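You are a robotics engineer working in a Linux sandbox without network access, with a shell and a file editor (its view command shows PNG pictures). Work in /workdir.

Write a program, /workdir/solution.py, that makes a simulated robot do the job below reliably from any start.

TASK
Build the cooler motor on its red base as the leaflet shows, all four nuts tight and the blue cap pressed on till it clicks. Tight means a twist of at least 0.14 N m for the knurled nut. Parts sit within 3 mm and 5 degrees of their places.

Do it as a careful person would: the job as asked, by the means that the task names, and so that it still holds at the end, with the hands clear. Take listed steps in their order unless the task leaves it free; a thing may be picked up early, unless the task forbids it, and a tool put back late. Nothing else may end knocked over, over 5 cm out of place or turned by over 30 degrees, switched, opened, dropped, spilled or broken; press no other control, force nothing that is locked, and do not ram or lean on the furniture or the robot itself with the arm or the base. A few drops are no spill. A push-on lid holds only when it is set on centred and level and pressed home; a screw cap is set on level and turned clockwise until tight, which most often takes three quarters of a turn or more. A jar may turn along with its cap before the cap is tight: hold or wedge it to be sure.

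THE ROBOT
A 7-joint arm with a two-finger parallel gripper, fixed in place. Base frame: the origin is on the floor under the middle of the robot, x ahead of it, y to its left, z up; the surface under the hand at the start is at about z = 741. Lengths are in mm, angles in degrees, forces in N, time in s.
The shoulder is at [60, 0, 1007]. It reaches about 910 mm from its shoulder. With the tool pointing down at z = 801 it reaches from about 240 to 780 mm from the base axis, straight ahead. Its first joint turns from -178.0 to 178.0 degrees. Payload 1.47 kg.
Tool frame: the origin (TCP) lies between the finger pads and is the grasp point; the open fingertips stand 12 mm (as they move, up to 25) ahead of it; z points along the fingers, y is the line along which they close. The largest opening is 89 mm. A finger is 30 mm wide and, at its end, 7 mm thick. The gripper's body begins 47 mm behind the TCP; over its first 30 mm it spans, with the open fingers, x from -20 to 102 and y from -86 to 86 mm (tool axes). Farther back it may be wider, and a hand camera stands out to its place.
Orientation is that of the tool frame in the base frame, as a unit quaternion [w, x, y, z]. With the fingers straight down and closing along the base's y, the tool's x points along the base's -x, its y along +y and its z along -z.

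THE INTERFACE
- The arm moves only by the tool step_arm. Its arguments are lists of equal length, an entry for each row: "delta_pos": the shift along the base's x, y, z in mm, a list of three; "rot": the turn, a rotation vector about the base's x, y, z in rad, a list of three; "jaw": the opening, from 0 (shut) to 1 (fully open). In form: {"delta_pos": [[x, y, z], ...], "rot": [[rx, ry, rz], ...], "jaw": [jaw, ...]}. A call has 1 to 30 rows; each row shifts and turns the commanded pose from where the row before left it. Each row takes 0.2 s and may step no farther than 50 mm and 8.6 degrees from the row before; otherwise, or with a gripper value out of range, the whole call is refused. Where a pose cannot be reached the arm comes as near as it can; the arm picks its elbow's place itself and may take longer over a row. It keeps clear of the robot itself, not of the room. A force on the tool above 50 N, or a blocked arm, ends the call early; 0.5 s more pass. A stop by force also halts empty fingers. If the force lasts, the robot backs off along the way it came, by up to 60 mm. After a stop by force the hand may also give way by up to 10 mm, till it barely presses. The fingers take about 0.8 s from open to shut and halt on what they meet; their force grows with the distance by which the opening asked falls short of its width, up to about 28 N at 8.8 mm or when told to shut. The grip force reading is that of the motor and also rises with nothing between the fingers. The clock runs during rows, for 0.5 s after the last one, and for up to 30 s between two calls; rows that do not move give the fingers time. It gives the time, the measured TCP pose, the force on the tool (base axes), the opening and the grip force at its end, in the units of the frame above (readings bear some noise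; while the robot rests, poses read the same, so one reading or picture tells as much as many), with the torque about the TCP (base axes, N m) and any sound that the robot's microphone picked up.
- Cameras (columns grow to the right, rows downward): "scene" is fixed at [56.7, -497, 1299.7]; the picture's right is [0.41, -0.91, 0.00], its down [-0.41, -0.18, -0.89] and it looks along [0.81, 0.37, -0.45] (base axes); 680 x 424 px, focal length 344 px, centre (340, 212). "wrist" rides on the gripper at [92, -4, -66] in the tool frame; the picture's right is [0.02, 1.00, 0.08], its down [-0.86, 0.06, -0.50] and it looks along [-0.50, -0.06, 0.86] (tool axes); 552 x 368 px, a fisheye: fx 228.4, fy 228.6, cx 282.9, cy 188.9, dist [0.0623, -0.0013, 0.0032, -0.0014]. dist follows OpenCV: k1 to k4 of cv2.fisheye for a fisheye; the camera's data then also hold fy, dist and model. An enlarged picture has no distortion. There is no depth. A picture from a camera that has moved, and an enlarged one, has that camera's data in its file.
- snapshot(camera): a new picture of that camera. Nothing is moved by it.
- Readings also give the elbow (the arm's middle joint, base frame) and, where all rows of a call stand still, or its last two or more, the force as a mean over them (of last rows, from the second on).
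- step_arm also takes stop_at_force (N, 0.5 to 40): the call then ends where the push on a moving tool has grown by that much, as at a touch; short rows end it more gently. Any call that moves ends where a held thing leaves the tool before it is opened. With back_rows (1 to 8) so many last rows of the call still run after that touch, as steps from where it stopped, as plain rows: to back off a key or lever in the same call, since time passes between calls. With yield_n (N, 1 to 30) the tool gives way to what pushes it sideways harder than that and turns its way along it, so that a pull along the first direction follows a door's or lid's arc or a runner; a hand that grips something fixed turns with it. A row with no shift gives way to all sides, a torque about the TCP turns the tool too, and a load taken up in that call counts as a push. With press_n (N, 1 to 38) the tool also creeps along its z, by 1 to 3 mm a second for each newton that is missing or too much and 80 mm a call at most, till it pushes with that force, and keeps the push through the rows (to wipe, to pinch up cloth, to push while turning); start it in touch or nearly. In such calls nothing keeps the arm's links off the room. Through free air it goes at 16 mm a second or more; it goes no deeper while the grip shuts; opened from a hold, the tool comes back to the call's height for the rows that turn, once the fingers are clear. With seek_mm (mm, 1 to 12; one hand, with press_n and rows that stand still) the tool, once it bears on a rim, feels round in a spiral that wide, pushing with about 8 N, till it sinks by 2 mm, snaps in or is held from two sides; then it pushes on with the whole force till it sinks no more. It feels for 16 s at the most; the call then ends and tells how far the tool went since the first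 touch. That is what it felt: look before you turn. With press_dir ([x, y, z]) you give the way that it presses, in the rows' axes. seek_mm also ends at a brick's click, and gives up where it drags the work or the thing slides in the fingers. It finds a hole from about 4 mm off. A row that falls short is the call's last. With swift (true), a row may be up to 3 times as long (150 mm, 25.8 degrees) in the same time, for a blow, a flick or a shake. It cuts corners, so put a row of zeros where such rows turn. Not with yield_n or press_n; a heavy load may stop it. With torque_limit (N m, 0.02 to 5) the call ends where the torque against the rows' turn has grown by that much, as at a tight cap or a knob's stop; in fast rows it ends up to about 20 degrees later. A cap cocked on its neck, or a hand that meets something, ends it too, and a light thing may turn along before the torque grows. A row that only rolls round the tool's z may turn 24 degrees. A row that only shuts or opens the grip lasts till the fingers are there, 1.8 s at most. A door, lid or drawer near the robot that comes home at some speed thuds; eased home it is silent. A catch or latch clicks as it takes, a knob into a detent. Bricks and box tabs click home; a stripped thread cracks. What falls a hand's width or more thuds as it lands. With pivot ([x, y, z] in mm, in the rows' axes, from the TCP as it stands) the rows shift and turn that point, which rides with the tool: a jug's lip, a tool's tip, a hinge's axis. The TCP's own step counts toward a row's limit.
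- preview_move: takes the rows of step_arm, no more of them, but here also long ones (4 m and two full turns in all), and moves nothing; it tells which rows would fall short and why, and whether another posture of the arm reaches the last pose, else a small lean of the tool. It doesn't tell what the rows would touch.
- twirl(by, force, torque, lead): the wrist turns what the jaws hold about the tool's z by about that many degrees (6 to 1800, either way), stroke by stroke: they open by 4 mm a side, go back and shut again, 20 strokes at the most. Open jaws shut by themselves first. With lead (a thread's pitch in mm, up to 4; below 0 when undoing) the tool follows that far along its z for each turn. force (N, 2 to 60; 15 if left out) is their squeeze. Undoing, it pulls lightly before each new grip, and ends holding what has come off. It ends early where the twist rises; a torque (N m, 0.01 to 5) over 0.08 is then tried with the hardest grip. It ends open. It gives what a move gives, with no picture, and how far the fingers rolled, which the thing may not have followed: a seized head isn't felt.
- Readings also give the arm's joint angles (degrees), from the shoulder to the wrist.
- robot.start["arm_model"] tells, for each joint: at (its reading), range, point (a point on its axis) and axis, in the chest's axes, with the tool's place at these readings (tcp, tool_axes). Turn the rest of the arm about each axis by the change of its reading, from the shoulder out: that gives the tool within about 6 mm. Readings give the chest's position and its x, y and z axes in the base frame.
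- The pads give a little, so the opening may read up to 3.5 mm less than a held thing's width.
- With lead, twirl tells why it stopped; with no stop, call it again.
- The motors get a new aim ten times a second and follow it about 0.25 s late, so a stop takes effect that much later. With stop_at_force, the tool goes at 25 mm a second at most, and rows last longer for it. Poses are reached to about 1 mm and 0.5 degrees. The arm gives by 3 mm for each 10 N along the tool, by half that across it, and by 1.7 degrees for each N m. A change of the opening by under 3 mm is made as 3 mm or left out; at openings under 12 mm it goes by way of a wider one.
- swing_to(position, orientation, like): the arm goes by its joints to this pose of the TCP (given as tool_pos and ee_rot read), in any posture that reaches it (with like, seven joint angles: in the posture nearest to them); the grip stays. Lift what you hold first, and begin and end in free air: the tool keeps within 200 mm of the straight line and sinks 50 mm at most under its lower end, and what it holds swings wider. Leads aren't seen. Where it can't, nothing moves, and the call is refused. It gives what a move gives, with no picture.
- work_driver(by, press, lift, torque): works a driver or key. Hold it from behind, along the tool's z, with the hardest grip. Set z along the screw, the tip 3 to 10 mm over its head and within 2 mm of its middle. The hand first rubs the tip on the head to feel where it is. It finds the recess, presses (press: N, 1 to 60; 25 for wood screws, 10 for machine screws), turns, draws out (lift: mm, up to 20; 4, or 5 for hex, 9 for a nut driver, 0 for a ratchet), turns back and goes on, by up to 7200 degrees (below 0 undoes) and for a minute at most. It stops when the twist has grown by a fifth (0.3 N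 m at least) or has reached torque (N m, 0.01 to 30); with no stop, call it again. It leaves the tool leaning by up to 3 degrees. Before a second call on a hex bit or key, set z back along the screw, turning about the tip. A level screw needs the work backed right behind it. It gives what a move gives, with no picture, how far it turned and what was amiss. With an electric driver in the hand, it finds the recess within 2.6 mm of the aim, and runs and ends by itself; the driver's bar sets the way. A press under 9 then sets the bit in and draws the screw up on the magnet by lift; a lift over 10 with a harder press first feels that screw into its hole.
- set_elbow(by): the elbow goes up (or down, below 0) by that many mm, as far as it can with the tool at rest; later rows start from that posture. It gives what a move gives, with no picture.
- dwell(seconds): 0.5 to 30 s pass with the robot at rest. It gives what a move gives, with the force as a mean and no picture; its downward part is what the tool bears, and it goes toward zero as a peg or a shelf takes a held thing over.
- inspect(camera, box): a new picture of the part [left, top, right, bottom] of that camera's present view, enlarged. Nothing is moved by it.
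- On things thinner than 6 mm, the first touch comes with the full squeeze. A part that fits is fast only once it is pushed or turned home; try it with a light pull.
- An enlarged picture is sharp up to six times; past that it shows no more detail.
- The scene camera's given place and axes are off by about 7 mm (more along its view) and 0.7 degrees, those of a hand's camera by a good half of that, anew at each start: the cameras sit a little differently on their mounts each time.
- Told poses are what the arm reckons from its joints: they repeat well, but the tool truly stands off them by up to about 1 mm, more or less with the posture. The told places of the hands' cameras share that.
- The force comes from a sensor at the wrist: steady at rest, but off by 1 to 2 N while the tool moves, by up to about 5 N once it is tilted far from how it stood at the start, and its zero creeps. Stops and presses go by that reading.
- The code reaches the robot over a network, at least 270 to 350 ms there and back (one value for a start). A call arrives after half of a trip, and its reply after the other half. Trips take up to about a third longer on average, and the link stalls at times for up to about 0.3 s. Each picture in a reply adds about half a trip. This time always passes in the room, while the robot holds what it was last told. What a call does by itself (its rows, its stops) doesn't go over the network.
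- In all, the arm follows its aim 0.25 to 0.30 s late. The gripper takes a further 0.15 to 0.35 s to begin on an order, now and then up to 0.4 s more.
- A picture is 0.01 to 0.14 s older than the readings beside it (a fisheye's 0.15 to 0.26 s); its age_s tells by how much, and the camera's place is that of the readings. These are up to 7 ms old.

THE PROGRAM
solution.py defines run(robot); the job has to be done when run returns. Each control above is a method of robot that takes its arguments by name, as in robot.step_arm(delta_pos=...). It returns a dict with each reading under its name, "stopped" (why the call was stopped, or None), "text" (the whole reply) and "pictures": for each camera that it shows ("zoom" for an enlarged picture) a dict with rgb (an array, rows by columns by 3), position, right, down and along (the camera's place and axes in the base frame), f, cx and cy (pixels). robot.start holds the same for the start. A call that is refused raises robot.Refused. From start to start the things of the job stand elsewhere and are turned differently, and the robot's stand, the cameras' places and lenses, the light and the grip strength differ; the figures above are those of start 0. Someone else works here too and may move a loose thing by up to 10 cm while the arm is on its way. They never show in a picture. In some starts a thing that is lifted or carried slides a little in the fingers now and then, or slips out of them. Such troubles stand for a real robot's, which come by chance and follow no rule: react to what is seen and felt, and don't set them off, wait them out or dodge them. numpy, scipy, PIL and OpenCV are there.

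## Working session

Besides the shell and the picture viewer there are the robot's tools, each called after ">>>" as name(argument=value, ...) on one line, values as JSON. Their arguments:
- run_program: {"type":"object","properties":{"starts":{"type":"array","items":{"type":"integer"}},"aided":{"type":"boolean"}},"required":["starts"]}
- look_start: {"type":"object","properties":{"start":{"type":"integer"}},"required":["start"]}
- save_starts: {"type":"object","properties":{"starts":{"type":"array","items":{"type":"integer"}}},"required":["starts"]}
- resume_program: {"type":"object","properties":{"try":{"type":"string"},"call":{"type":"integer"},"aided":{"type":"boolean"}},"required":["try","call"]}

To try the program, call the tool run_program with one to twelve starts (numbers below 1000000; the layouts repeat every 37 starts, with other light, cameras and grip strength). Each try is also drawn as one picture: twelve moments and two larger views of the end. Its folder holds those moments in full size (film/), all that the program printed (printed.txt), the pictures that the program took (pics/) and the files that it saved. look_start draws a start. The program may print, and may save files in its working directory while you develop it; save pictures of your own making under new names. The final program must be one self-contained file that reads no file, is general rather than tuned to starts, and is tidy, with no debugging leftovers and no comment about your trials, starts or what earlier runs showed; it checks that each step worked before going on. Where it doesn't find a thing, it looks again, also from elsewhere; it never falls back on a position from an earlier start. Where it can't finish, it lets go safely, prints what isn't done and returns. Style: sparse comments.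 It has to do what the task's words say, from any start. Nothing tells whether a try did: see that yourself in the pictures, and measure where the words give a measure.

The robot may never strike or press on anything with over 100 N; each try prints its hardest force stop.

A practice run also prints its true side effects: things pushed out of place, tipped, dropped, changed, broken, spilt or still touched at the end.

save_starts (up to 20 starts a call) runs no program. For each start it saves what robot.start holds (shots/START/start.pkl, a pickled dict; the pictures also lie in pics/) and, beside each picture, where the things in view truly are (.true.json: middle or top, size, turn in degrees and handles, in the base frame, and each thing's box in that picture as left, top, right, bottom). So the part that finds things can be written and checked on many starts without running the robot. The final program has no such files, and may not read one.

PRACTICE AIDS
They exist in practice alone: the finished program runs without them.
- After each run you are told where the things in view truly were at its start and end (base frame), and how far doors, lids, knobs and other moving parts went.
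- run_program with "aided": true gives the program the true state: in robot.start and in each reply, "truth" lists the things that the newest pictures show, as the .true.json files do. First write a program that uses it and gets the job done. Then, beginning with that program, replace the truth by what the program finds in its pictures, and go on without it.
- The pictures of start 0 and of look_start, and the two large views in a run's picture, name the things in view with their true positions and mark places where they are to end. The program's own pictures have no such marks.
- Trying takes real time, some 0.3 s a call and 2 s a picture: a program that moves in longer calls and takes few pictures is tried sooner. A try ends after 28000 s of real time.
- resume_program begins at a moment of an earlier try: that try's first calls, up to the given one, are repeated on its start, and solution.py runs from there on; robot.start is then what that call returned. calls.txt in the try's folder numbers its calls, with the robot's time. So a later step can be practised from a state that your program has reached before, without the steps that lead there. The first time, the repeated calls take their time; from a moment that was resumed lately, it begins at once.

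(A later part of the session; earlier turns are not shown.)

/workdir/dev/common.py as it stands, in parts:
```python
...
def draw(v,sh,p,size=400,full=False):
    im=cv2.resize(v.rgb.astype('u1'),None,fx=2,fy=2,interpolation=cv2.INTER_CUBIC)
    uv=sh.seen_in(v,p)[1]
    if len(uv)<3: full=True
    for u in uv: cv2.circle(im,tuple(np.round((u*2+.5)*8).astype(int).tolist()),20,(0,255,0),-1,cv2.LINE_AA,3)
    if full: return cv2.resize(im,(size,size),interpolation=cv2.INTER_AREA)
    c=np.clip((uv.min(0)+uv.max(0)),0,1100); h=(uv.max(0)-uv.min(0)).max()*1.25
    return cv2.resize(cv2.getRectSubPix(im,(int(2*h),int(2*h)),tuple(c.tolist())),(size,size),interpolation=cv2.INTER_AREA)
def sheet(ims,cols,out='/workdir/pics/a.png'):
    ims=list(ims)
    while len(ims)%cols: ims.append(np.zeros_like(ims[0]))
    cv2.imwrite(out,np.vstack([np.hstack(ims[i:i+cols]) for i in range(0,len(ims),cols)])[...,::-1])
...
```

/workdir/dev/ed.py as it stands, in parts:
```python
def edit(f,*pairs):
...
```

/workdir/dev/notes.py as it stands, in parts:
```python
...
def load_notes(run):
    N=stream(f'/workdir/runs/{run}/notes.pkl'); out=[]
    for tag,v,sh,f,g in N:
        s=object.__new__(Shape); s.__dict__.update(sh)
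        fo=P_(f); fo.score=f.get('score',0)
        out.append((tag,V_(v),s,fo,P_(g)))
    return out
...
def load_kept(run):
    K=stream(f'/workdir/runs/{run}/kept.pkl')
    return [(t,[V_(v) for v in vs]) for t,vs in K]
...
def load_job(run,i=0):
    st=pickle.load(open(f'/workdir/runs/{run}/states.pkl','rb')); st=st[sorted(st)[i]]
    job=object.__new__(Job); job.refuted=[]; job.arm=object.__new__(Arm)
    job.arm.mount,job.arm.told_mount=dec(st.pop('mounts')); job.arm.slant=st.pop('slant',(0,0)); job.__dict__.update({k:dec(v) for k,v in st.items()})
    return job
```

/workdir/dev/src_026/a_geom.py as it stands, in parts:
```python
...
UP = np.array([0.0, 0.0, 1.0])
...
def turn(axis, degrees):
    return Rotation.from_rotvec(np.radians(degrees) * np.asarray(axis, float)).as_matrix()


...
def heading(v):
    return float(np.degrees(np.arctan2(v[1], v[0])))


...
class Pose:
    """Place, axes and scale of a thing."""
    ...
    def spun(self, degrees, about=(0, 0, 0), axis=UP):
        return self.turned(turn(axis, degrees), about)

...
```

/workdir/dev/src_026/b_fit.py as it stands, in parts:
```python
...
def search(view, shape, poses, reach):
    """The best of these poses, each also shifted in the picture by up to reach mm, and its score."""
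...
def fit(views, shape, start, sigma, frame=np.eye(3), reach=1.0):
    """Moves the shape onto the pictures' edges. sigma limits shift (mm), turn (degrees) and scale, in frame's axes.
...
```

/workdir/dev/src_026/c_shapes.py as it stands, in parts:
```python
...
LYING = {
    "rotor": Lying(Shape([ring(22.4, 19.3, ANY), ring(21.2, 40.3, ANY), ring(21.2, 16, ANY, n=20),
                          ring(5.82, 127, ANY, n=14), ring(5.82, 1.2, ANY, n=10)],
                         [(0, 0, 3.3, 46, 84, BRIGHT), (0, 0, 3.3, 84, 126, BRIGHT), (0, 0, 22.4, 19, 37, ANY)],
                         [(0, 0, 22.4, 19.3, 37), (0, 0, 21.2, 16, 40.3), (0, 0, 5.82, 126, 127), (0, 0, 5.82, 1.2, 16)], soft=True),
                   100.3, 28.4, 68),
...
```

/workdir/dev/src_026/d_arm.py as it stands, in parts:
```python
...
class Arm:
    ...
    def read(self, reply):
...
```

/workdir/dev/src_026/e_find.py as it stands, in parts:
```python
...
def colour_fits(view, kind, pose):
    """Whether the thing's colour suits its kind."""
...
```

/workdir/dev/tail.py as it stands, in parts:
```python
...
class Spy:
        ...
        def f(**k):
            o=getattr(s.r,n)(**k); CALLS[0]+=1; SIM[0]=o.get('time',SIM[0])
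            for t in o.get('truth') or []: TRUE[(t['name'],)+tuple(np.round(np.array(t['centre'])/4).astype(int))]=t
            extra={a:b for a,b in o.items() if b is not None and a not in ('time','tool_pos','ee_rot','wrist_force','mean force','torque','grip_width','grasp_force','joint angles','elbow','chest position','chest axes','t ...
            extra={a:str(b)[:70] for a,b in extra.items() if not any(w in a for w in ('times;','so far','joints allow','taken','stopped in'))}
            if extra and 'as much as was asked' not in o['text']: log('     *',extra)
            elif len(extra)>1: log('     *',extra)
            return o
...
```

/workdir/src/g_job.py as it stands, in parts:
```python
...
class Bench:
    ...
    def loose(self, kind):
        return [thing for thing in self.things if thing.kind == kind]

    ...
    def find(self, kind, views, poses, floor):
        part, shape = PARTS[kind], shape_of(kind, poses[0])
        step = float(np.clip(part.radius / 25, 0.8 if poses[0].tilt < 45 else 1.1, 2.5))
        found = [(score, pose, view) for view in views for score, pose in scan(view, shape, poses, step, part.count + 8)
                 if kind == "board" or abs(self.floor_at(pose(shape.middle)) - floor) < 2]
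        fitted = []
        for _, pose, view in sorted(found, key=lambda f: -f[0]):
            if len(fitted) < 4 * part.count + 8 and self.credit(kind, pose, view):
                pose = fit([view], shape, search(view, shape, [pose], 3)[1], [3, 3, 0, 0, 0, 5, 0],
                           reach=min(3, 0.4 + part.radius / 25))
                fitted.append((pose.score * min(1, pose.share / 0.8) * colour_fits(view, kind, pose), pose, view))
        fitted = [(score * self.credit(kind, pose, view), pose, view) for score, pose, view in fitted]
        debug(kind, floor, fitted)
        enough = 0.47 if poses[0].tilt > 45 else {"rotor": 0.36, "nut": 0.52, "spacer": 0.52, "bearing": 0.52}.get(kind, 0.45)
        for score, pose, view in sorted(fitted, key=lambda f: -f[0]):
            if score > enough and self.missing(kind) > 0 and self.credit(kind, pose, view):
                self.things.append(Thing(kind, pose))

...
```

```bash
cd /workdir && cat dev/tail.py dev/mk.sh dev/inj.py dev/notes.py dev/common.py dev/ed.py dev/tr.sh dev/lg.sh dev/nn.py; ls runs | tail -15
```

```text
import pickle,os,time,traceback
np.set_printoptions(suppress=True,precision=2,linewidth=200)
LOG=open('log.txt','w'); NOTES=[]; CALLS=[0]; T0=time.time(); SIM=[0]
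def log(*a):
    print('[%d %.0fs %.0fr]'%(CALLS[0],SIM[0],time.time()-T0),*[round(float(x),3) if isinstance(x,float) else x for x in a],file=LOG,flush=True)
KEPT=open('kept.pkl','wb'); NOTEF=open('notes.pkl','wb')
def keep(tag,views): pickle.dump((tag,[packv(v) for v in views]),KEPT); KEPT.flush()
def debug(*a): pass
def packv(v): return dict(pic=dict(rgb=cv2.imencode('.png',v.rgb)[1],f=v.f,cx=v.c[0]+.5,cy=v.c[1]+.5),tool=v.tool.__dict__,mount=v.mount.__dict__,w=v.width)
def note(tag,view,shape,found,guess):
    log('  #%d'%len(NOTES),tag,'score %.2f share %.2f'%(found.score,found.share),'d(tool)',(found.p-guess.p)@view.tool.R,'s %.3f'%(found.s/guess.s),'rot',np.degrees(rotvec(found.R@guess.R.T))@view.tool.R)
    NOTES.append(0); pickle.dump((tag,packv(view),shape.__dict__,found.__dict__,guess.__dict__),NOTEF); NOTEF.flush()
class Spy:
    def __init__(s,r): s.r=r; s.start=r.start; s.Refused=r.Refused
    def __getattr__(s,n):
        def f(**k):
            o=getattr(s.r,n)(**k); CALLS[0]+=1; SIM[0]=o.get('time',SIM[0])
            for t in o.get('truth') or []: TRUE[(t['name'],)+tuple(np.round(np.array(t['centre'])/4).astype(int))]=t
            extra={a:b for a,b in o.items() if b is not None and a not in ('time','tool_pos','ee_rot','wrist_force','mean force','torque','grip_width','grasp_force','joint angles','elbow','chest position','chest axes','text','pictures','truth')}
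            extra={a:str(b)[:70] for a,b in extra.items() if not any(w in a for w in ('times;','so far','joints allow','taken','stopped in'))}
            if extra and 'as much as was asked' not in o['text']: log('     *',extra)
            elif len(extra)>1: log('     *',extra)
            return o
        return f
TRUE={}
_la=Bench.look_again
def la(self,wanted):
    TRUE.clear(); _la(self,wanted)
    mids=[(t,t.pose([0,0,PARTS[t.kind].height/2])) for t in self.things]; hit=set()
    for t in TRUE.values():
        c=np.array(t['centre']); n=t['name'].split()[-1].replace('block','stand')
        if n not in PARTS: continue
        m=[id(a) for a,p in mids if a.kind==n and norm(p-c)<6]; hit|=set(m)
        on=min(norm((c-self.axis(k))[:2]) for k in (None,0,1,2,3))<4
        tilt=t.get('tilt') or 0
        if not on and (not m or min(abs(tilt-a) for a in (0,90,100,180*(n in ('spacer','nut','sleeve','bearing'))))>6):
            log('ODD' if m else 'UNSEEN',n,c[:2].round(),'level',round(c[2]-self.table),'tilt',round(tilt),'from base',self.base.inverse()(c)[:2].round())
    for a,p in mids:
        if TRUE and id(a) not in hit and a.kind not in ('board','stand','nut','cap'): log('PHANTOM',a.kind,p.round(),round(a.pose.tilt),a.pose.score)
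Bench.look_again=la
def enc(x):
    if isinstance(x,Pose): return ('P',x.__dict__)
    if isinstance(x,Thing): return ('T',{k:enc(v) for k,v in x.__dict__.items() if k!='shape'})
    if isinstance(x,list): return [enc(v) for v in x]
    return x
def dec(x):
    if isinstance(x,tuple) and len(x)==2 and isinstance(x[0],str) and x[0] in ('P','T'):
        o=object.__new__(Pose if x[0]=='P' else Thing); o.__dict__.update({k:dec(v) for k,v in x[1].items()}); return o
    if isinstance(x,list): return [dec(v) for v in x]
    return x
def run(robot):
    job=Job(Spy(robot)); states={}; log(time.strftime('%X'))
    try:
        if robot.start['time']>1:
            st=pickle.load(open(RESUME+'/states.pkl','rb')); st=st[min(st,key=lambda t:abs(t-robot.start['time']))]
            job.arm.mount,job.arm.told_mount=dec(st.pop('mounts')); job.arm.slant=st.pop('slant',(0,0)); job.__dict__.update({k:dec(v) for k,v in st.items()})
        else:
            job.prepare()
        for name,k in job.steps()[len(job.done):LAST]:
            job.arm.weigh()
            states[SIM[0]]=dict({k:enc(v) for k,v in job.__dict__.items() if k!='arm'},mounts=enc([job.arm.mount,job.arm.told_mount]),slant=job.arm.slant)
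            pickle.dump(states,open('states.pkl','wb'))
            log('=====',name,k,__import__('resource').getrusage(0).ru_maxrss//1000,'MB')
            job.fit_part(name,k)
        log('ALL DONE')
    except Exception: log(traceback.format_exc())
    try: job.retire()
    except Exception: log(traceback.format_exc())
    log(time.strftime('%X'),'cpu',time.process_time(),'MB',__import__('resource').getrusage(0).ru_maxrss//1000)
#!/bin/bash
# usage: mk.sh LAST [RESUME_RUN] [EXTRA_FILE]
cd /workdir; (cat src/*.py dev/tail.py $3; echo "LAST=$1; RESUME='/workdir/runs/$2'") > solution.py; python3 -m py_compile solution.py
RATE=0.33
class Inject(Spy):
    """Opens the fingers at a random moment of a carry, to exercise the recovery."""
    job=None; left=None; cur=None
    def step_arm(s,**k):
        f=Spy.__getattr__(s,'step_arm'); job=Inject.job; n=len(k['jaw'])
        if job is None or job.load is None or job.load.seen is None or k['jaw'][0]>0: return f(**k)
        if s.cur is not job.load:
            s.cur=job.load; s.left=int(RNG.integers(3,26)) if RNG.random()<RATE*(1 if job.load.kind in ('spacer',) else 1.3) else None
        if s.left is None or 'stop_at_force' in k: return f(**k)
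        if s.left>=n-1: s.left=max(0,s.left-n); return f(**k)
        i=s.left; s.left=None; m=min(n,i+4); w=min(1,(job.arm.width+7)/88.7)
        log('INJECT',job.load.kind)
        o=f(delta_pos=k['delta_pos'][:m]+[[0,0,0]]*2*(m<i+4 and m<29),rot=k['rot'][:m]+[[0,0,0]]*2*(m<i+4 and m<29),jaw=[0]*i+[w]*(m-i)+[w]*2*(m<i+4 and m<29))
        o=f(delta_pos=[[0,0,0]],rot=[[0,0,0]],jaw=[0]); o['stopped']='the held thing left the tool'
        return o
_init=Bench.__init__
def init(self,robot):
    global RNG
    RNG=np.random.default_rng(int(abs(robot.start['pictures']['scene']['position'][0])*1000+robot.start['time']*10))
    _init(self,Inject(robot.r)); Inject.job=self
Bench.__init__=init
TRIES=7
TRIES=14
_fetch=Handling.fetch; NONE=[0]
def fetch(self,kind):
    try: _fetch(self,kind); NONE[0]=0
    except Lost as e:
        NONE[0]+='within reach' in str(e)
        if NONE[0]>=3: raise Stuck('given up: '+str(e))
        raise
Handling.fetch=fetch
exec(open('/workdir/dev/common.py').read())
def V_(v):
    p=dict(v['pic'])
    if p['rgb'].ndim<3: p['rgb']=cv2.imdecode(p['rgb'],1)
    return View(p,P_(v['tool']),P_(v['mount']),v['w'])
def stream(f):
    f=open(glob.glob(f)[0],'rb'); out=[]
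    while True:
        try: x=pickle.load(f)
        except Exception: return out
        out+=x if isinstance(x,list) else [x]
def load_notes(run):
    N=stream(f'/workdir/runs/{run}/notes.pkl'); out=[]
    for tag,v,sh,f,g in N:
        s=object.__new__(Shape); s.__dict__.update(sh)
        fo=P_(f); fo.score=f.get('score',0)
        out.append((tag,V_(v),s,fo,P_(g)))
    return out
if __name__=='__main__' and len(sys.argv)>2 and sys.argv[0].endswith('notes.py'):
    N=load_notes(sys.argv[1]); ids=[int(a) for a in sys.argv[2:]]
    ims=[]
    for i in ids:
        tag,v,s,f,g=N[i]; im=draw(v,s,f,500 if len(ids)<=3 else 380,True)
        cv2.putText(im,'%d %s %.2f'%(i,tag,f.score),(4,14),0,0.45,(255,255,0),1); ims.append(im)
    sheet(ims,min(len(ids),4))
def load_kept(run):
    K=stream(f'/workdir/runs/{run}/kept.pkl')
    return [(t,[V_(v) for v in vs]) for t,vs in K]
def dec(x):
    if isinstance(x,tuple) and len(x)==2 and isinstance(x[0],str) and x[0] in ('P','T'):
        o=object.__new__(Pose if x[0]=='P' else Thing); o.__dict__.update({k:dec(v) for k,v in x[1].items()}); return o
    if isinstance(x,list): return [dec(v) for v in x]
    return x
def load_job(run,i=0):
    st=pickle.load(open(f'/workdir/runs/{run}/states.pkl','rb')); st=st[sorted(st)[i]]
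    job=object.__new__(Job); job.refuted=[]; job.arm=object.__new__(Arm)
    job.arm.mount,job.arm.told_mount=dec(st.pop('mounts')); job.arm.slant=st.pop('slant',(0,0)); job.__dict__.update({k:dec(v) for k,v in st.items()})
    return job
import glob,pickle,sys,json,time
for f in sorted(glob.glob('/workdir/src/*.py')): exec(compile(open(f).read(),f,'exec'))
np.set_printoptions(suppress=True,precision=2,linewidth=170)
def P_(d): return Pose(d['p'],d['R'],d.get('s',1))
def load_survey(i):
    f=sorted(glob.glob(f'/workdir/runs/*_start{i}/survey.pkl'))[-1]
    log,truth=pickle.load(open(f,'rb')); V={}
    for tag,pic,tool,mount,w,rd in log:
        v=View(pic,P_(tool),P_(mount),w); v.read=P_(rd); V.setdefault(tag,[]).append(v)
    return V,truth
def mosaic(views,z,res=1.0):
    X,Y=np.meshgrid(np.arange(1000,350,-res),np.arange(560,-560,-res),indexing='ij')
    P=np.stack([X,Y,0*X+z],-1); out=np.zeros(X.shape+(3,),'f4'); best=np.full(X.shape,1e9)
    for v in views:
        d=np.linalg.norm(P[...,:2]-v.camera.p[:2],axis=-1); ok=v.shows(P)&(d<best)
        out[ok]=sample(v.rgb,v.project(P))[ok]; best[ok]=d[ok]
    return out.astype('u1')
def draw(v,sh,p,size=400,full=False):
    im=cv2.resize(v.rgb.astype('u1'),None,fx=2,fy=2,interpolation=cv2.INTER_CUBIC)
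    uv=sh.seen_in(v,p)[1]
    if len(uv)<3: full=True
    for u in uv: cv2.circle(im,tuple(np.round((u*2+.5)*8).astype(int).tolist()),20,(0,255,0),-1,cv2.LINE_AA,3)
    if full: return cv2.resize(im,(size,size),interpolation=cv2.INTER_AREA)
    c=np.clip((uv.min(0)+uv.max(0)),0,1100); h=(uv.max(0)-uv.min(0)).max()*1.25
    return cv2.resize(cv2.getRectSubPix(im,(int(2*h),int(2*h)),tuple(c.tolist())),(size,size),interpolation=cv2.INTER_AREA)
def sheet(ims,cols,out='/workdir/pics/a.png'):
    ims=list(ims)
    while len(ims)%cols: ims.append(np.zeros_like(ims[0]))
    cv2.imwrite(out,np.vstack([np.hstack(ims[i:i+cols]) for i in range(0,len(ims),cols)])[...,::-1])
def log(*a): print(*a)
def note(*a): pass
def edit(f,*pairs):
    p='/workdir/'+(f if '/' in f else 'src/'+f); s=open(p).read()
    for a,b in zip(pairs[::2],pairs[1::2]):
        if isinstance(a,tuple):
            i=s.index(a[0]); j=s.index(a[1],i) if a[1] else len(s); s=s[:i]+b+s[j:]
        else:
            assert s.count(a)==1,(s.count(a),a); s=s.replace(a,b)
    open(p,'w').write(s)
#!/bin/bash
cd /workdir
for d in runs/$1_*; do r=$(basename $d); echo "== $r slips $(grep -c 'SLIP True' $d/log.txt) pushed $(grep -c PUSHED $d/log.txt) $(grep -o 'ALL DONE' $d/log.txt)"; dev/lg.sh $r . | grep 'TROUBLE\|SLID\|UNSEEN\|ODD\|PHANTOM\|Error\|passed its' | grep -v 'the part slipped' | sed 's/ [0-9]*s\]/]/' | awk '{k=$0; sub(/^[^ ]* /,"",k); if(!(k in s)) print; s[k]=1}' | cut -c1-100; done
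#!/bin/bash
# usage: lg.sh RUN FROM_PATTERN [TO_PATTERN]
sed -n "/$2/,/${3:-ZZZZ}/p" /workdir/runs/$1/log.txt | grep -v '\^^\|~~~\|  File ' | sed "s/'//g; s/ s 1.000//; s/ rot \[[-0. ]*\]//; s/ share 1.00//; s/  */ /g; s/ [0-9]*r\]/]/" | cut -c1-${W:-170}
exec(open('/workdir/dev/notes.py').read())
ims=[]
for a in sys.argv[2:]:
    s,ids=a.split(':'); N=load_notes(sys.argv[1]+'_start'+s)
    for i in map(int,ids.split(',')):
        tag,v,sh,f,g=N[i]; im=draw(v,sh,f,330,True)
        cv2.putText(im,'%s:%d %s %.2f'%(s,i,tag,f.score),(4,14),0,0.45,(255,255,0),1); ims.append(im)
sheet(ims,min(len(ims),5))
027_start20
027_start21
027_start22
028_start23
028_start24
028_start26
028_start37
028_start38
028_start39
028_start40
028_start41
028_start42
028_start43
028_start44
028_start55
```

```bash
cd /workdir && tail -40 runs/028_start55/log.txt | cut -c1-170; echo ------; grep -n "things\|TROUBLE\|=====\|UNSEEN" runs/028_start43/log.txt | cut -c1-260 | tail -14
```

```text
[1282 2476s 3395r] TROUBLE the base is not where it was
[1284 2479s 3397r]   #253 base score 0.11 share 1.00 d(tool) [-0.49 -0.33 -0.  ] s 1.000 rot [-0.    0.    0.04]
[1285 2479s 3398r]   #254 base score 0.10 share 0.99 d(tool) [-4.06 -6.21  0.01] s 1.000 rot [-0.14  0.13 43.44]
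[1307 2512s 3420r]   #255 base score 0.10 share 1.00 d(tool) [-0.94 -1.6  -0.  ] s 1.000 rot [-0.   -0.    0.11]
[1308 2512s 3421r]   #256 base score 0.09 share 1.00 d(tool) [-9.   -6.7  -0.02] s 1.000 rot [  0.08   0.01 -45.45]
[1308 2512s 3421r] TROUBLE the base is not where it was
[1311 2517s 3423r]   #257 base score 0.10 share 1.00 d(tool) [-0.83 -1.94 -0.  ] s 1.000 rot [-0.  0.  0.]
[1312 2517s 3425r]   #258 base score 0.11 share 0.97 d(tool) [ 0.07 -1.11  0.  ] s 1.000 rot [-0.08  0.01 44.7 ]
[1334 2550s 3446r]   #259 base score 0.12 share 1.00 d(tool) [-1.47 -0.28 -0.  ] s 1.000 rot [-0.    0.    0.07]
[1335 2550s 3447r]   #260 base score 0.09 share 0.99 d(tool) [-3.53  2.76 -0.02] s 1.000 rot [-0.1   0.2  42.11]
[1335 2550s 3447r] TROUBLE the base is not where it was
[1338 2555s 3449r]   #261 base score 0.10 share 1.00 d(tool) [-2.28  0.65 -0.01] s 1.000 rot [-0.    0.    0.05]
[1339 2555s 3450r]   #262 base score 0.08 share 1.00 d(tool) [-6.02 -7.92  0.02] s 1.000 rot [ 0.02 -0.03 -6.29]
[1361 2588s 3472r]   #263 base score 0.11 share 1.00 d(tool) [-0.85  0.1  -0.  ] s 1.000 rot [-0.   -0.    0.67]
[1362 2588s 3473r]   #264 base score 0.09 share 1.00 d(tool) [-5.89 -4.19 -0.02] s 1.000 rot [-0.1  -0.07 41.85]
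[1362 2588s 3473r] TROUBLE the base is not where it was
[1364 2592s 3474r]   #265 base score 0.09 share 1.00 d(tool) [-0.93 -0.88 -0.  ] s 1.000 rot [ 0.    0.   -0.01]
[1365 2592s 3476r]   #266 base score 0.09 share 1.00 d(tool) [-7.43 -4.39 -0.03] s 1.000 rot [-0.1  -0.07 41.6 ]
[1387 2625s 3498r]   #267 base score 0.10 share 1.00 d(tool) [-0.86 -1.52  0.01] s 1.000 rot [-0.   -0.   -0.03]
[1388 2625s 3499r]   #268 base score 0.06 share 1.00 d(tool) [-8.98 -6.39  0.03] s 1.000 rot [ -0.02  -0.22 -44.31]
[1388 2625s 3499r] TROUBLE the base is not where it was
[1390 2628s 3501r]   #269 base score 0.10 share 1.00 d(tool) [-0.89 -1.45  0.01] s 1.000 rot [-0.   -0.   -0.05]
[1391 2628s 3502r]   #270 base score 0.10 share 0.99 d(tool) [-2.89 -0.82  0.01] s 1.000 rot [ 0.02  0.2  41.68]
[1413 2662s 3524r]   #271 base score 0.11 share 1.00 d(tool) [-1.35  0.01  0.  ] s 1.000 rot [0.   0.   0.23]
[1414 2662s 3525r]   #272 base score 0.11 share 1.00 d(tool) [-7.79 -4.25  0.01] s 1.000 rot [ 0.04  0.05 42.19]
[1414 2662s 3525r] TROUBLE the base is not where it was
[1414 2662s 3525r] Traceback (most recent call last):
  File "solution.py", line 1819, in run
    job.fit_part(name,k)
    ~~~~~~~~~~~~^^^^^^^^
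  File "solution.py", line 1690, in fit_part
    guide = self.find_guide(step, k, self.working_axes(k))
  File "solution.py", line 1535, in find_guide
    self.hover(R)
    ~~~~~~~~~~^^^
  File "solution.py", line 1092, in hover
    raise Trouble("the base is not where it was")
<run_path>.Trouble: the base is not where it was

[1415 2666s 3526r] 03:08:44 cpu 240.689 MB 206
------
129:[245 466s 720r] things [('board', 576, 113, 0.83), ('stand', 488, -344, 0.97), ('fan', 640, -249, 0.72), ('bracket', 820, -314, 0.85), ('bearing', 773, 167, 0.91), ('nut', 678, 72, 0.95), ('nut', 748, -4, 0.94), ('nut', 703, 211, 0.94), ('nut', 690, 127, 0
130:[261 517s 932r] things [('board', 576, 113, 0.83), ('stand', 488, -344, 0.97), ('fan', 640, -249, 0.72), ('bracket', 820, -314, 0.85), ('bearing', 773, 167, 0.91), ('nut', 678, 72, 0.95), ('nut', 748, -4, 0.94), ('nut', 703, 211, 0.94), ('nut', 690, 127, 0
131:[261 517s 932r] UNSEEN rotor [ 649. -392.] level 17 tilt 100 from base [-315.  -57.]
132:[261 517s 932r] TROUBLE no rotor is found within reach
134:[283 579s 1223r] things [('board', 575, 113, 0.85), ('stand', 488, -344, 0.96), ('fan', 640, -248, 0.65), ('bracket', 820, -314, 0.85), ('bearing', 773, 167, 0.9), ('nut', 678, 72, 0.95), ('nut', 703, 212, 0.94), ('nut', 690, 128, 0.93), ('nut', 749, -4, 0
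135:[299 630s 1408r] things [('board', 575, 113, 0.85), ('stand', 488, -344, 0.96), ('fan', 640, -248, 0.65), ('bracket', 820, -314, 0.85), ('bearing', 773, 167, 0.9), ('nut', 678, 72, 0.95), ('nut', 703, 212, 0.94), ('nut', 690, 128, 0.93), ('nut', 749, -4, 0
136:[299 630s 1408r] UNSEEN rotor [ 649. -392.] level 17 tilt 100 from base [-315.  -57.]
137:[299 630s 1408r] TROUBLE no rotor is found within reach
139:[321 692s 1547r] things [('board', 574, 111, 0.88), ('stand', 488, -344, 0.95), ('fan', 640, -248, 0.66), ('bracket', 819, -314, 0.84), ('bearing', 773, 167, 0.92), ('nut', 703, 211, 0.95), ('nut', 748, -4, 0.94), ('nut', 690, 127, 0.93), ('nut', 678, 72, 
148:[332 747s 1575r] TROUBLE the part slipped out of the fingers
150:[355 781s 1750r] things [('board', 575, 113, 0.85), ('stand', 488, -344, 0.97), ('fan', 640, -248, 0.71), ('bracket', 819, -314, 0.84), ('bearing', 773, 167, 0.89), ('nut', 748, -4, 0.95), ('nut', 678, 72, 0.94), ('nut', 703, 211, 0.93), ('nut', 690, 127, 
151:[371 831s 1887r] things [('board', 575, 113, 0.85), ('stand', 488, -344, 0.97), ('fan', 640, -248, 0.71), ('bracket', 819, -314, 0.84), ('bearing', 773, 167, 0.89), ('nut', 748, -4, 0.95), ('nut', 678, 72, 0.94), ('nut', 703, 211, 0.93), ('nut', 690, 127, 
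152:[371 831s 1887r] UNSEEN rotor [ 645. -401.] level 17 tilt 100 from base [-325.  -53.]
153:[371 831s 1887r] TROUBLE given up: no rotor is found within reach
```

```bash
cd /workdir && W=130 dev/lg.sh 028_start55 "===== fan" "TROUBLE the base" | tail -22; grep -h -A3 "===== cap" runs/02[3-8]*/log.txt | grep " base score" | cut -c1-60
```

```text
[1050 2140s] ===== fan None 206 MB
[1053 2145s] #214 base score 0.59 d(tool) [ 0.28 -0.19 0. ]
[1054 2145s] #215 shaft score 0.89 d(tool) [ 0.36 -0.19 0.01] s 0.989
[1054 2145s] pick fan [759.03 -45.68 742.43] 0 13.545 0 0.0 28.625 fit
[1057 2151s] #216 spot fan score 0.89 d(tool) [-0.21 -0.3 -0. ] rot [-0. 0. 0.01]
[1061 2159s] #217 spot fan score 0.72 share 0.83 d(tool) [-0.44 -0.03 -0. ] rot [ 0. -0. -0.08]
[1062 2161s] grip 28.3 28.2 [ 0.6 0.4 -0.3] [-0.01 0.03 37.45]
[1063 2161s] #218 hand fan score 0.74 share 0.80 d(tool) [-0.06 -0.05 0.08] rot [-0. -0.2 0.04]
[1063 2161s] carry [152 153 197 197 197 197]
[1065 2167s] #219 recheck score 0.42 d(tool) [-0.34 0.18 -0. ] rot [ 0. -0. -0.03]
[1066 2167s] #220 hand fan score 0.68 share 0.80 d(tool) [0.03 0.02 0.01] rot [ 0.03 -0.03 0.03]
[1066 2167s] INJECT fan
[1068 2172s] SLIP True [606.2 21.9 930. ] [606.57 22.49 930.21]
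[1068 2172s] TROUBLE the part slipped out of the fingers
[1072 2178s] #221 base score 0.10 d(tool) [0.95 0.02 0. ] rot [ 0. -0. -0.03]
[1073 2178s] #222 base score 0.09 share 0.99 d(tool) [-4.21 -5.05 0.01] rot [-0.07 0.19 44.44]
[1095 2212s] #223 base score 0.28 d(tool) [ 0.06 0.08 -0. ] rot [ 0. -0. -0.09]
[1096 2212s] #224 base score 0.28 d(tool) [ 0.03 0.13 -0. ] rot [ 0. -0. -0.11]
[1096 2212s] TROUBLE the base is not where it was
[925 1884s 2456r]   #205 base score 0.91 share 1.00 d(tool) 
[843 1614s 2373r]   #199 base score 0.66 share 1.00 d(tool) 
[1255 2646s 4127r]   #256 base score 0.94 share 1.00 d(tool)
[1447 3039s 4394r]   #272 base score 0.82 share 1.00 d(tool)
[1374 2846s 4320r]   #282 base score 0.94 share 1.00 d(tool)
[1278 2457s 3782r]   #266 base score 0.92 share 1.00 d(tool)
[1073 2168s 3306r]   #232 base score 0.93 share 1.00 d(tool)
```

```bash
cd /workdir && python3 dev/nn.py 028 55:253,255,257,215,216,217
```

```text
(no output)
```

View /workdir/pics/a.png

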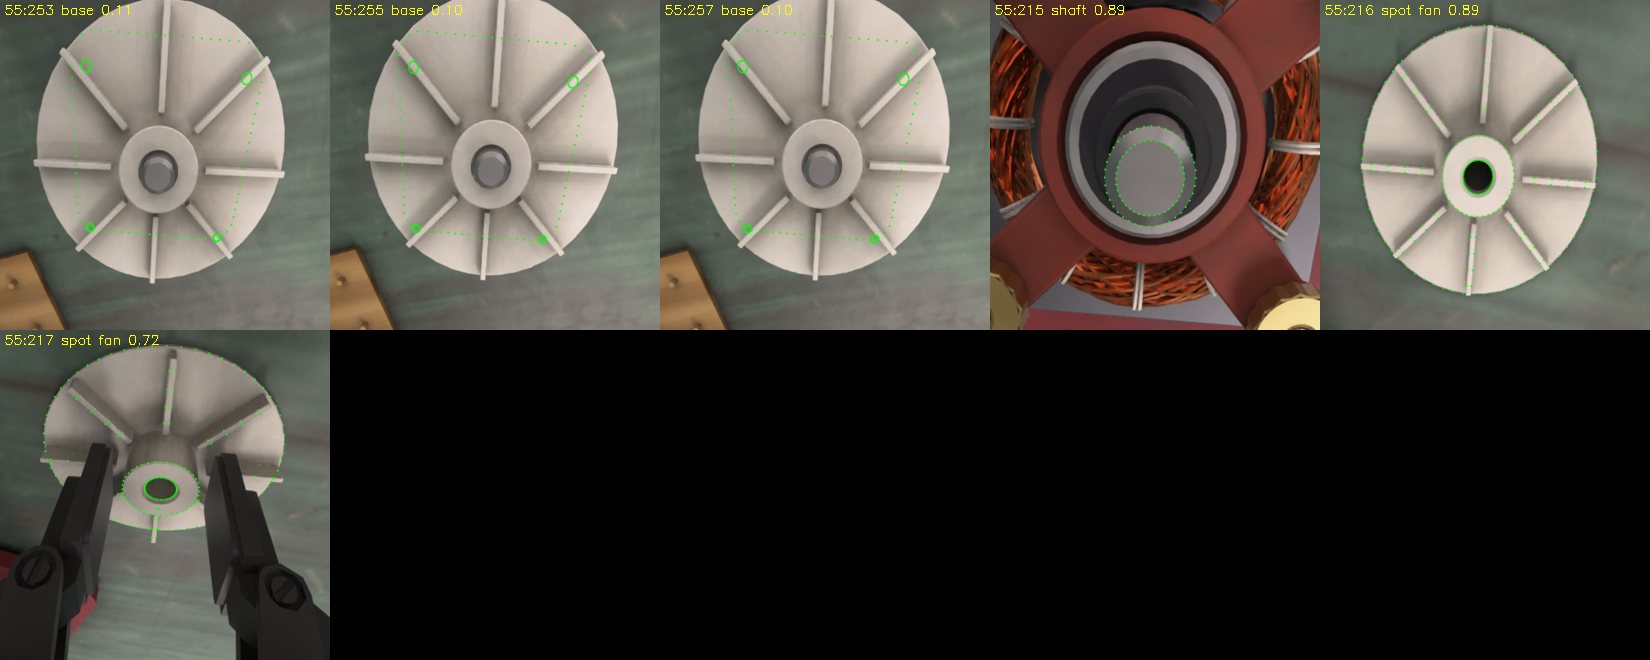

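```bash
cd /workdir && cat > /tmp/r1.py <<'E'
exec(open('/workdir/dev/notes.py').read())
ims=[]
def debug(kind,floor,fitted):
    if kind=='rotor' and fitted and fitted[0][1].tilt>45:
        for s,p,v in sorted(fitted,key=lambda f:-f[0])[:3]:
            print('   ',round(s,2),round(p.score,2),round(p.share,2),p([0,0,64]).round(),round(heading(p.R[:,2])),colour_fits(v,kind,p))
        s,p,v=max(fitted,key=lambda f:f[0]); ims.append(draw(v,LYING['rotor'].shape,p,400))
def log(*a): pass
for run,idx in (('028_start43',None),('028_start39',None)):
    job=load_job(run,-1); K=[k for k in load_kept(run) if k[0]=='survey']
    print(run,len(K),job.done)
    for t,vs in [k for k in K if len(k[1])==11][-4:]:
        job.things=[t for t in job.things if t.kind!='rotor']
        floor=job.table; lying=LYING['rotor']
        job.find('rotor',vs,[Pose((0,0,floor+lying.height*job.scale),turn(UP,a)@turn((0,1,0),lying.tilt),job.scale) for a in range(0,360,4)],floor)
        print(len(job.loose('rotor')))
sheet(ims,4)
E
python3 /tmp/r1.py
```

```text
028_start43 8 ['lower bearing', 'lower spacer', 'lower spacer', 'lower spacer', 'lower spacer', 'stator']
    0.41 0.41 1.0 [ 649. -387.  748.] -63 True
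    0.35 0.43 0.64 [ 645. -382.  748.] -61 True
    0.32 0.32 1.0 [ 638. -375.  748.] -60 True
0
    0.41 0.41 1.0 [ 649. -388.  748.] -63 True
    0.32 0.39 0.65 [ 656. -399.  748.] -58 True
    0.31 0.31 1.0 [595. -95. 748.] -4 True
0
    0.48 0.48 1.0 [ 646. -388.  748.] -60 True
    0.33 0.33 1.0 [584. -55. 748.] -93 True
    0.29 0.29 1.0 [602. -39. 748.] -5 True
1
    0.47 0.47 1.0 [ 645. -398.  748.] -52 True
    0.35 0.43 0.65 [ 650. -405.  748.] -49 True
    0.31 0.31 1.0 [602. -45. 748.] -6 True
0
028_start39 15 ['lower bearing', 'lower spacer', 'lower spacer', 'lower spacer', 'lower spacer', 'stator']
    0.39 0.39 1.0 [ 576. -400.  753.] 117 True
    0.34 0.34 1.0 [682. -15. 753.] -120 True
    0.29 0.29 0.97 [678.   7. 753.] 150 True
0
    0.55 0.55 1.0 [ 572. -398.  753.] 115 True
    0.29 0.29 0.92 [676.   4. 753.] 151 True
    0.24 0.24 1.0 [ 593. -394.  753.] -88 True
1
    0.54 0.54 1.0 [ 573. -399.  753.] 114 True
    0.33 0.33 1.0 [610. -31. 753.] -32 True
    0.24 0.24 1.0 [ 592. -423.  753.] -80 True
1
    0.55 0.55 1.0 [ 569. -398.  753.] 118 True
    0.33 0.33 1.0 [ 573. -400.  753.] -85 True
    0.28 0.28 1.0 [630.  29. 753.] -30 True
1
```

View /workdir/pics/a.png

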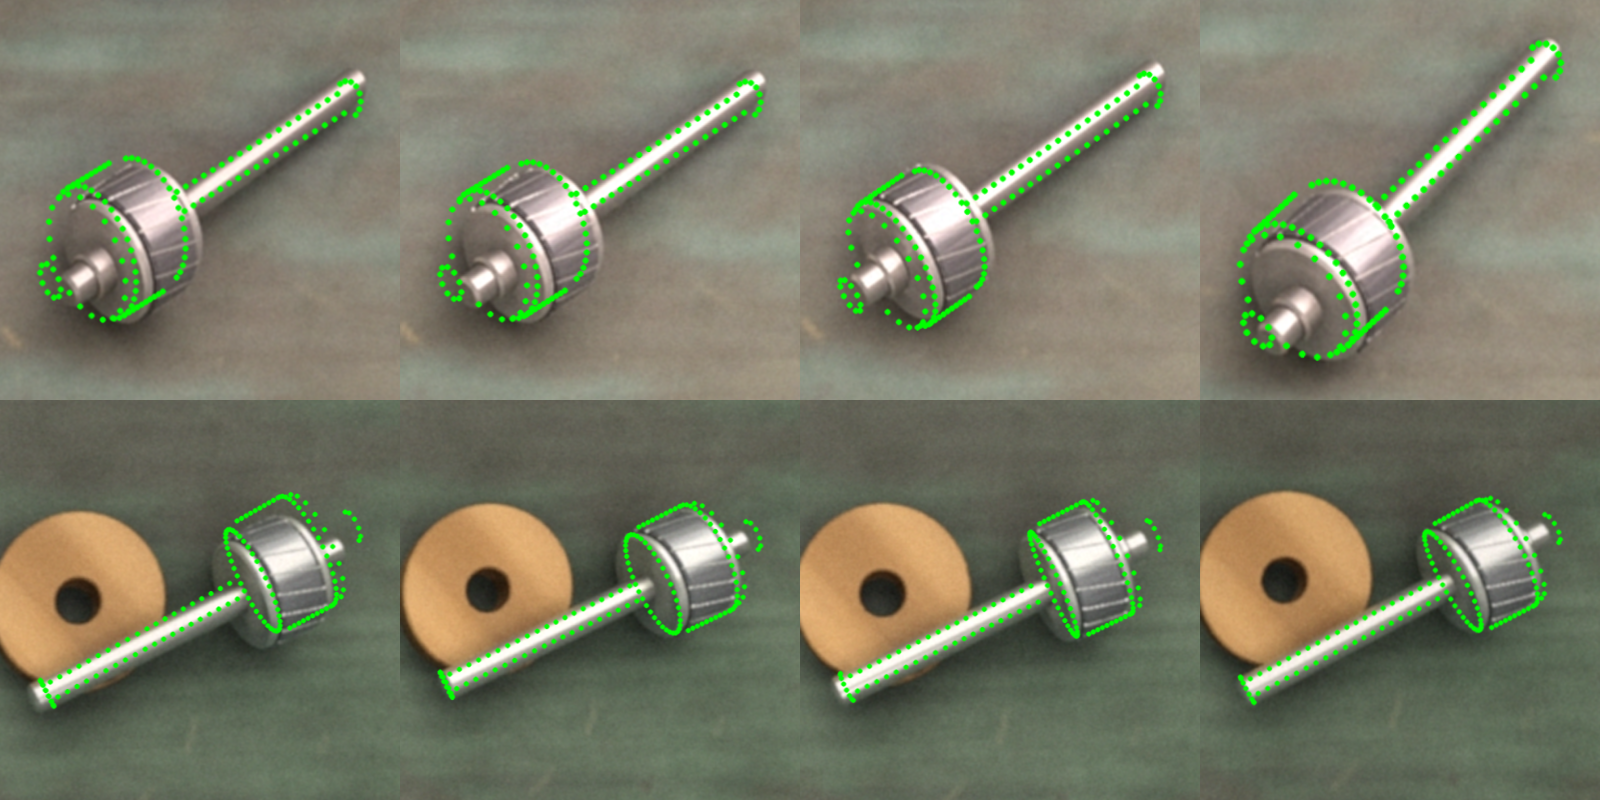

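```bash
cd /workdir && ls runs/028_start43 && ls runs/028_start43/pics | head -8; ls runs/028_start43/pics | wc -l; ls shots | tr '\n' ' '; grep -l "pick rotor.*\] 100 " runs/*/log.txt | tr '\n' ' '; python3 - <<'E'
import json,glob
for f in glob.glob('/workdir/shots/6/pics/*scene*.true.json')[:1]:
    d=json.load(open(f)); 
    for t in (d if isinstance(d,list) else d.get('things',d)):
        if 'rotor' in t['name']: print(t)
E
```

```text
calls.txt
film
film.png
kept.pkl
log.txt
notes.pkl
pics
printed.txt
solution.py
states.pkl
000_scene.json
000_scene.png
000_wrist.json
000_wrist.png
001_wrist.json
001_wrist.png
006_zoom.json
006_zoom.png
310
0 1 10 11 12 13 14 15 16 17 18 19 2 20 21 22 23 24 25 26 3 4 5 6 7 8 9 runs/018_start1/log.txt runs/018_start6/log.txt runs/023_start1/log.txt runs/023_start6/log.txt runs/026_start4/log.txt runs/028_start38/log.txt runs/028_start39/log.txt runs/028_start40/log.txt runs/028_start43/log.txt {'name': 'motor rotor', 'centre': [602.0, -412.0, 748.0], 'size': [44.0, 44.0, 127.0], 'yaw': -139.0, 'tilt': 100, 'foot_top_z': [706.0, 789.0], 'box': [405, 305, 450, 323]}
```

```bash
cd /workdir && cat > /tmp/r2.py <<'E'
exec(open('/workdir/dev/notes.py').read())
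ims=[];D=[]
for run in '018_start1 018_start6 023_start1 023_start6 026_start4 028_start38 028_start39 028_start40 028_start43'.split():
    try: N=load_notes(run)
    except Exception as e: print(run,e); continue
    ids=[i for i,n in enumerate(N) if n[0]=='spot rotor' and n[3].tilt>45]
    print(run,[(i,round(N[i][3].score,2)) for i in ids])
    for i in ids:
        tag,v,s,f,g=N[i]; D.append((run,i,v,f,g))
        if len(ims)<24:
            im=draw(v,LYING['rotor'].shape,f,320,True); cv2.putText(im,'%s %d %.2f'%(run,i,f.score),(4,14),0,0.45,(255,255,0),1); ims.append(im)
sheet(ims,6)
E
python3 /tmp/r2.py
```

```text
018_start1 [(41, 0.53), (42, 0.48), (45, 0.68), (46, 0.4)]
018_start6 list index out of range
023_start1 [(43, 0.66), (44, 0.51), (47, 0.78), (48, 0.45)]
023_start6 [(51, 0.58), (52, 0.47), (55, 0.81), (56, 0.47)]
026_start4 [(66, 0.75), (67, 0.7), (70, 0.79), (71, 0.52)]
028_start38 [(58, 0.65), (59, 0.67), (62, 0.66), (63, 0.4), (66, 0.77), (67, 0.49), (74, 0.72), (75, 0.52), (78, 0.79), (79, 0.48)]
028_start39 [(73, 0.77), (74, 0.55), (77, 0.8), (78, 0.51), (81, 0.66), (83, 0.58), (87, 0.56)]
028_start40 [(73, 0.65), (74, 0.58), (77, 0.17), (79, 0.69), (80, 0.52), (83, 0.84), (84, 0.5)]
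028_start43 [(52, 0.63), (53, 0.57), (58, 0.71), (59, 0.61)]
```

View /workdir/pics/a.png

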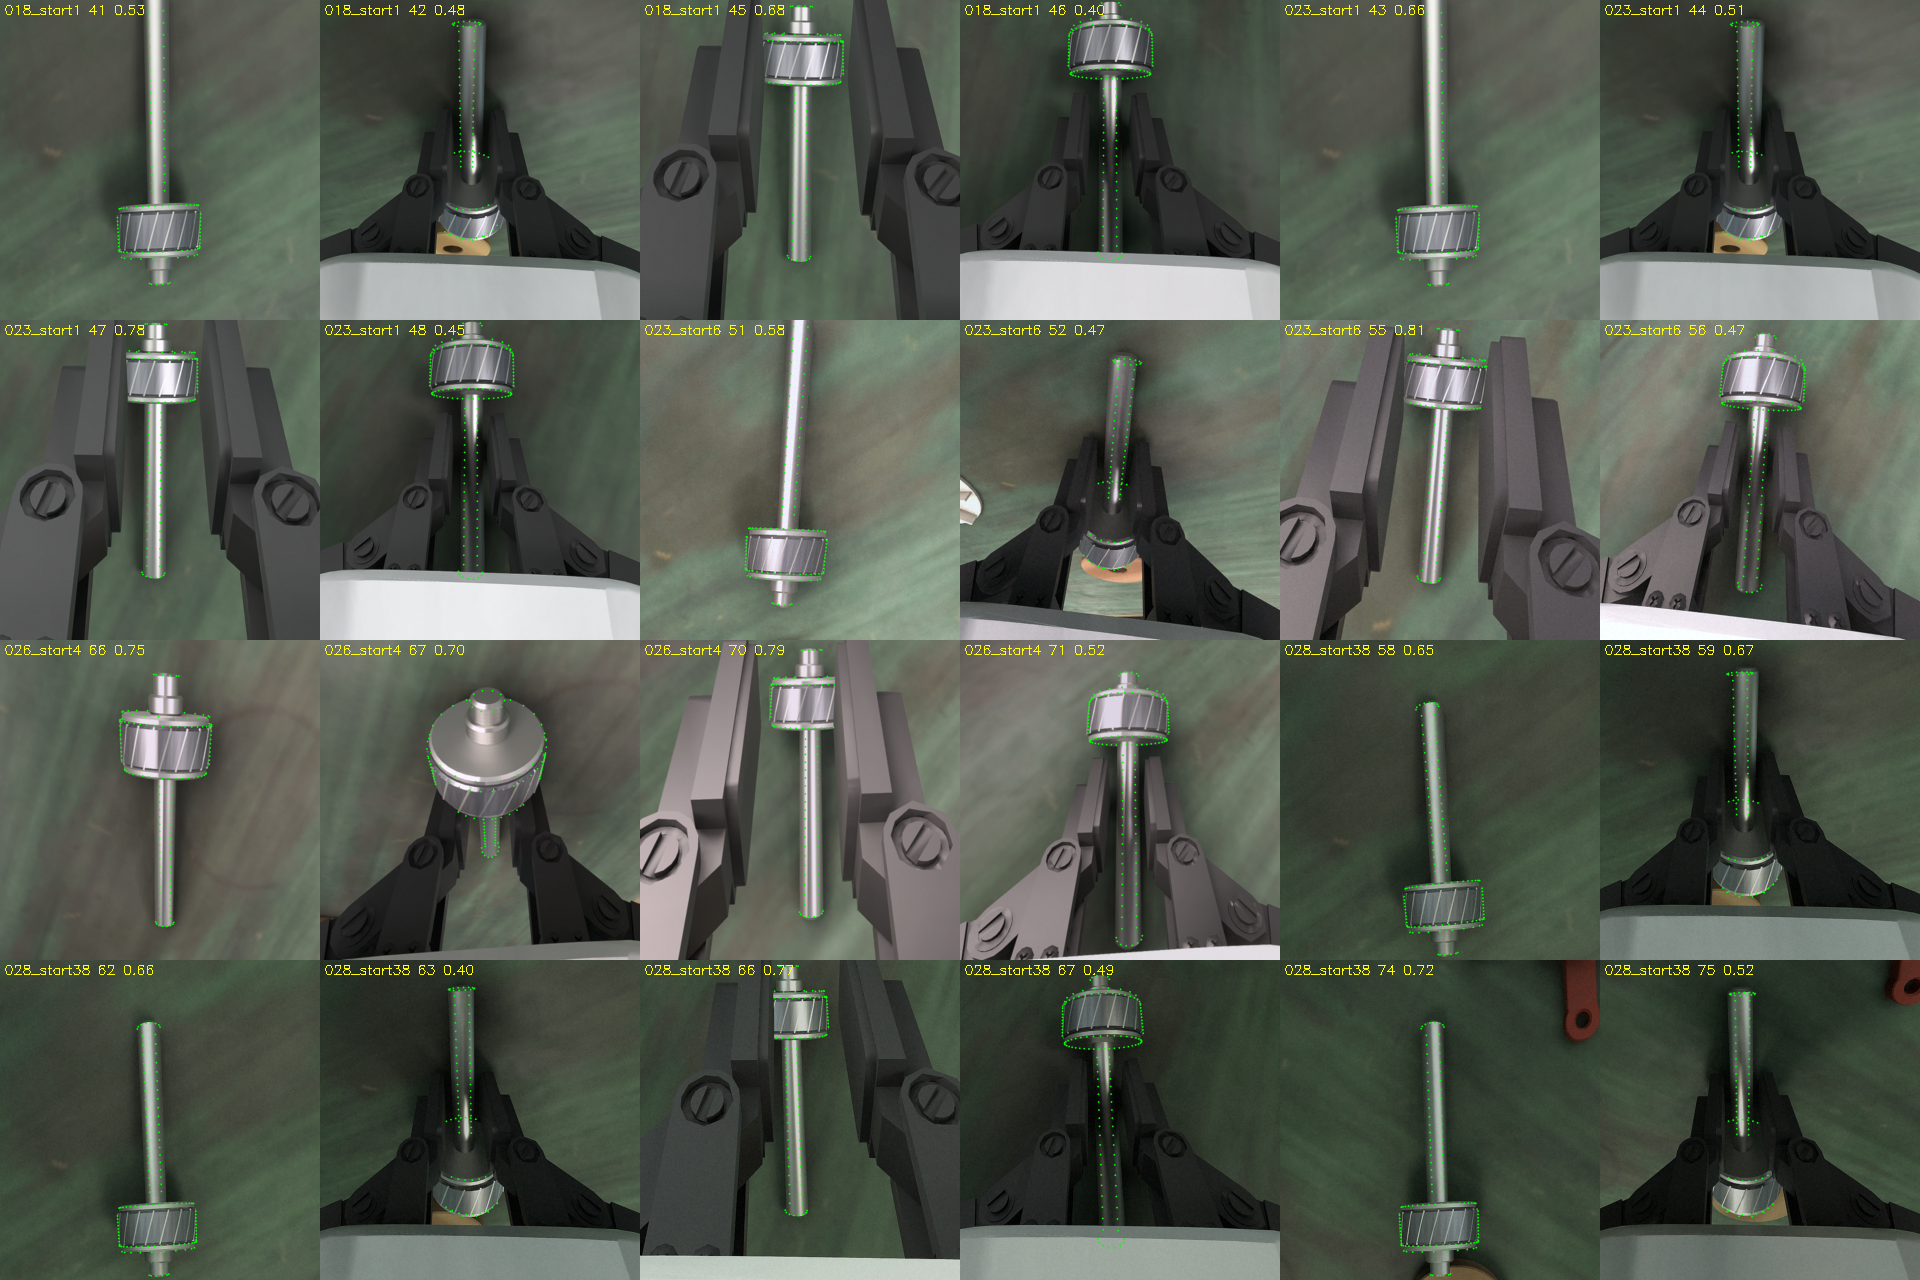

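```bash
cd /workdir && cp -r src dev/src_028 && cat > /tmp/e.py <<'E'
exec(open('/workdir/dev/ed.py').read())
edit('g_job.py',
'''                pose = fit([view], shape, search(view, shape, [pose], 3)[1], [3, 3, 0, 0, 0, 5, 0],
                           reach=min(3, 0.4 + part.radius / 25))
''','''                _, pose = search(view, shape, [pose.spun(a, shape.middle) for a in turns], reach)
                pose = fit([view], shape, pose, [3, 3, 0, 0, 0, 5, 0], reach=min(3, 0.4 + part.radius / 25))
''',
'''        fitted = []
        for _, pose, view in sorted(found''','''        reach, turns = (9, range(-6, 7, 2)) if kind == "rotor" and poses[0].tilt > 45 else (3, [0])
        fitted = []
        for _, pose, view in sorted(found''')
E
python3 /tmp/e.py && python3 /tmp/r1.py; W=150 dev/lg.sh 028_start39 "===== rotor" | grep -v "things\|carry" | tail -32
```

```text
028_start43 8 ['lower bearing', 'lower spacer', 'lower spacer', 'lower spacer', 'lower spacer', 'stator']
    0.6 0.72 0.67 [ 650. -391.  748.] -58 True
    0.59 0.59 1.0 [ 649. -390.  748.] -59 True
    0.51 0.6 0.68 [ 649. -389.  748.] -62 True
1
    0.59 0.59 1.0 [ 649. -392.  748.] -59 True
    0.5 0.66 0.6 [ 649. -392.  748.] -60 True
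    0.32 0.32 1.0 [595. -96. 748.] -1 True
1
    0.61 0.61 1.0 [ 649. -391.  748.] -58 True
    0.4 0.4 1.0 [ 639. -374.  748.] -59 True
    0.33 0.33 1.0 [584. -55. 748.] -93 True
1
    0.63 0.63 1.0 [ 644. -401.  748.] -49 True
    0.55 0.74 0.6 [ 645. -400.  748.] -49 True
    0.31 0.31 1.0 [634.  31. 748.] 86 True
1
028_start39 15 ['lower bearing', 'lower spacer', 'lower spacer', 'lower spacer', 'lower spacer', 'stator']
    0.52 0.52 1.0 [ 572. -397.  753.] 114 True
    0.34 0.34 1.0 [682. -15. 753.] -120 True
    0.27 0.27 0.95 [675.   9. 753.] 151 True
1
    0.54 0.54 1.0 [ 571. -397.  753.] 115 True
    0.33 0.33 0.92 [675.   3. 753.] 153 True
    0.29 0.29 1.0 [ 593. -419.  753.] -77 True
1
    0.55 0.55 1.0 [ 572. -398.  753.] 114 True
    0.27 0.27 1.0 [616. -38. 753.] -28 True
    0.21 0.21 1.0 [ 593. -403.  753.] -82 True
1
    0.55 0.55 1.0 [ 568. -397.  753.] 118 True
    0.32 0.32 1.0 [ 574. -401.  753.] -82 True
    0.31 0.31 1.0 [615. -45. 753.] -30 True
1
[529 1134s] TROUBLE no rotor is found within reach
[532 1172s] #85 base score 0.71 d(tool) [ 0.12 0.23 -0. ] rot [ 0. -0. -0.01]
[551 1196s] UNSEEN rotor [ 570. -394.] level 25 tilt 89 from base [-352. -119.]
[551 1196s] PHANTOM rotor [ 572. -398. 753.] 100 0.553
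[551 1196s] TROUBLE no rotor is found within reach
[554 1233s] #86 base score 0.71 d(tool) [-0.01 -0.08 0. ] rot [ 0. -0. -0.01]
[573 1257s] UNSEEN rotor [ 570. -394.] level 25 tilt 89 from base [-352. -119.]
[573 1257s] PHANTOM rotor [ 573. -398. 753.] 100 0.54
[573 1257s] pick rotor [ 599.25 -458.28 765.11] 100 293.977 15 -15 12.153 move
[576 1296s] #87 spot rotor score 0.56 d(tool) [-1.19 0.16 -0.31] rot [ 0.07 -0. -0.27]
[581 1307s] * {stopped: stopped in row 2: the held thing left the tool; the commanded pose is }
[581 1307s] SLIP False [ 577.4 -406. 800. ] [ 574.93 -404.72 793.05]
[585 1313s] TROUBLE the arm does not reach its goal
[586 1315s] * {stopped: stopped in row 4: the held thing left the tool; the commanded pose is }
[586 1315s] SLIP False [ 570.3 -399.7 850.9] [573.67 28.41 935.61]
[589 1321s] #88 base score 0.68 d(tool) [ 0. 0.33 -0. ] rot [-0. 0. 0.05]
[624 1396s] UNSEEN rotor [ 567. -395.] level 25 tilt 89 from base [-354. -117.]
[624 1396s] TROUBLE given up: no rotor is found within reach
[624 1396s] Traceback (most recent call last):
 try: _fetch(self,kind); NONE[0]=0
 raise Lost(f"no {kind} is found within reach")
<run_path>.Lost: no rotor is found within reach

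During handling of the above exception, another exception occurred:

Traceback (most recent call last):
<run_path>.Stuck: given up: no rotor is found within reach

[626 1433s] 02:49:48 cpu 696.241 MB 192
```

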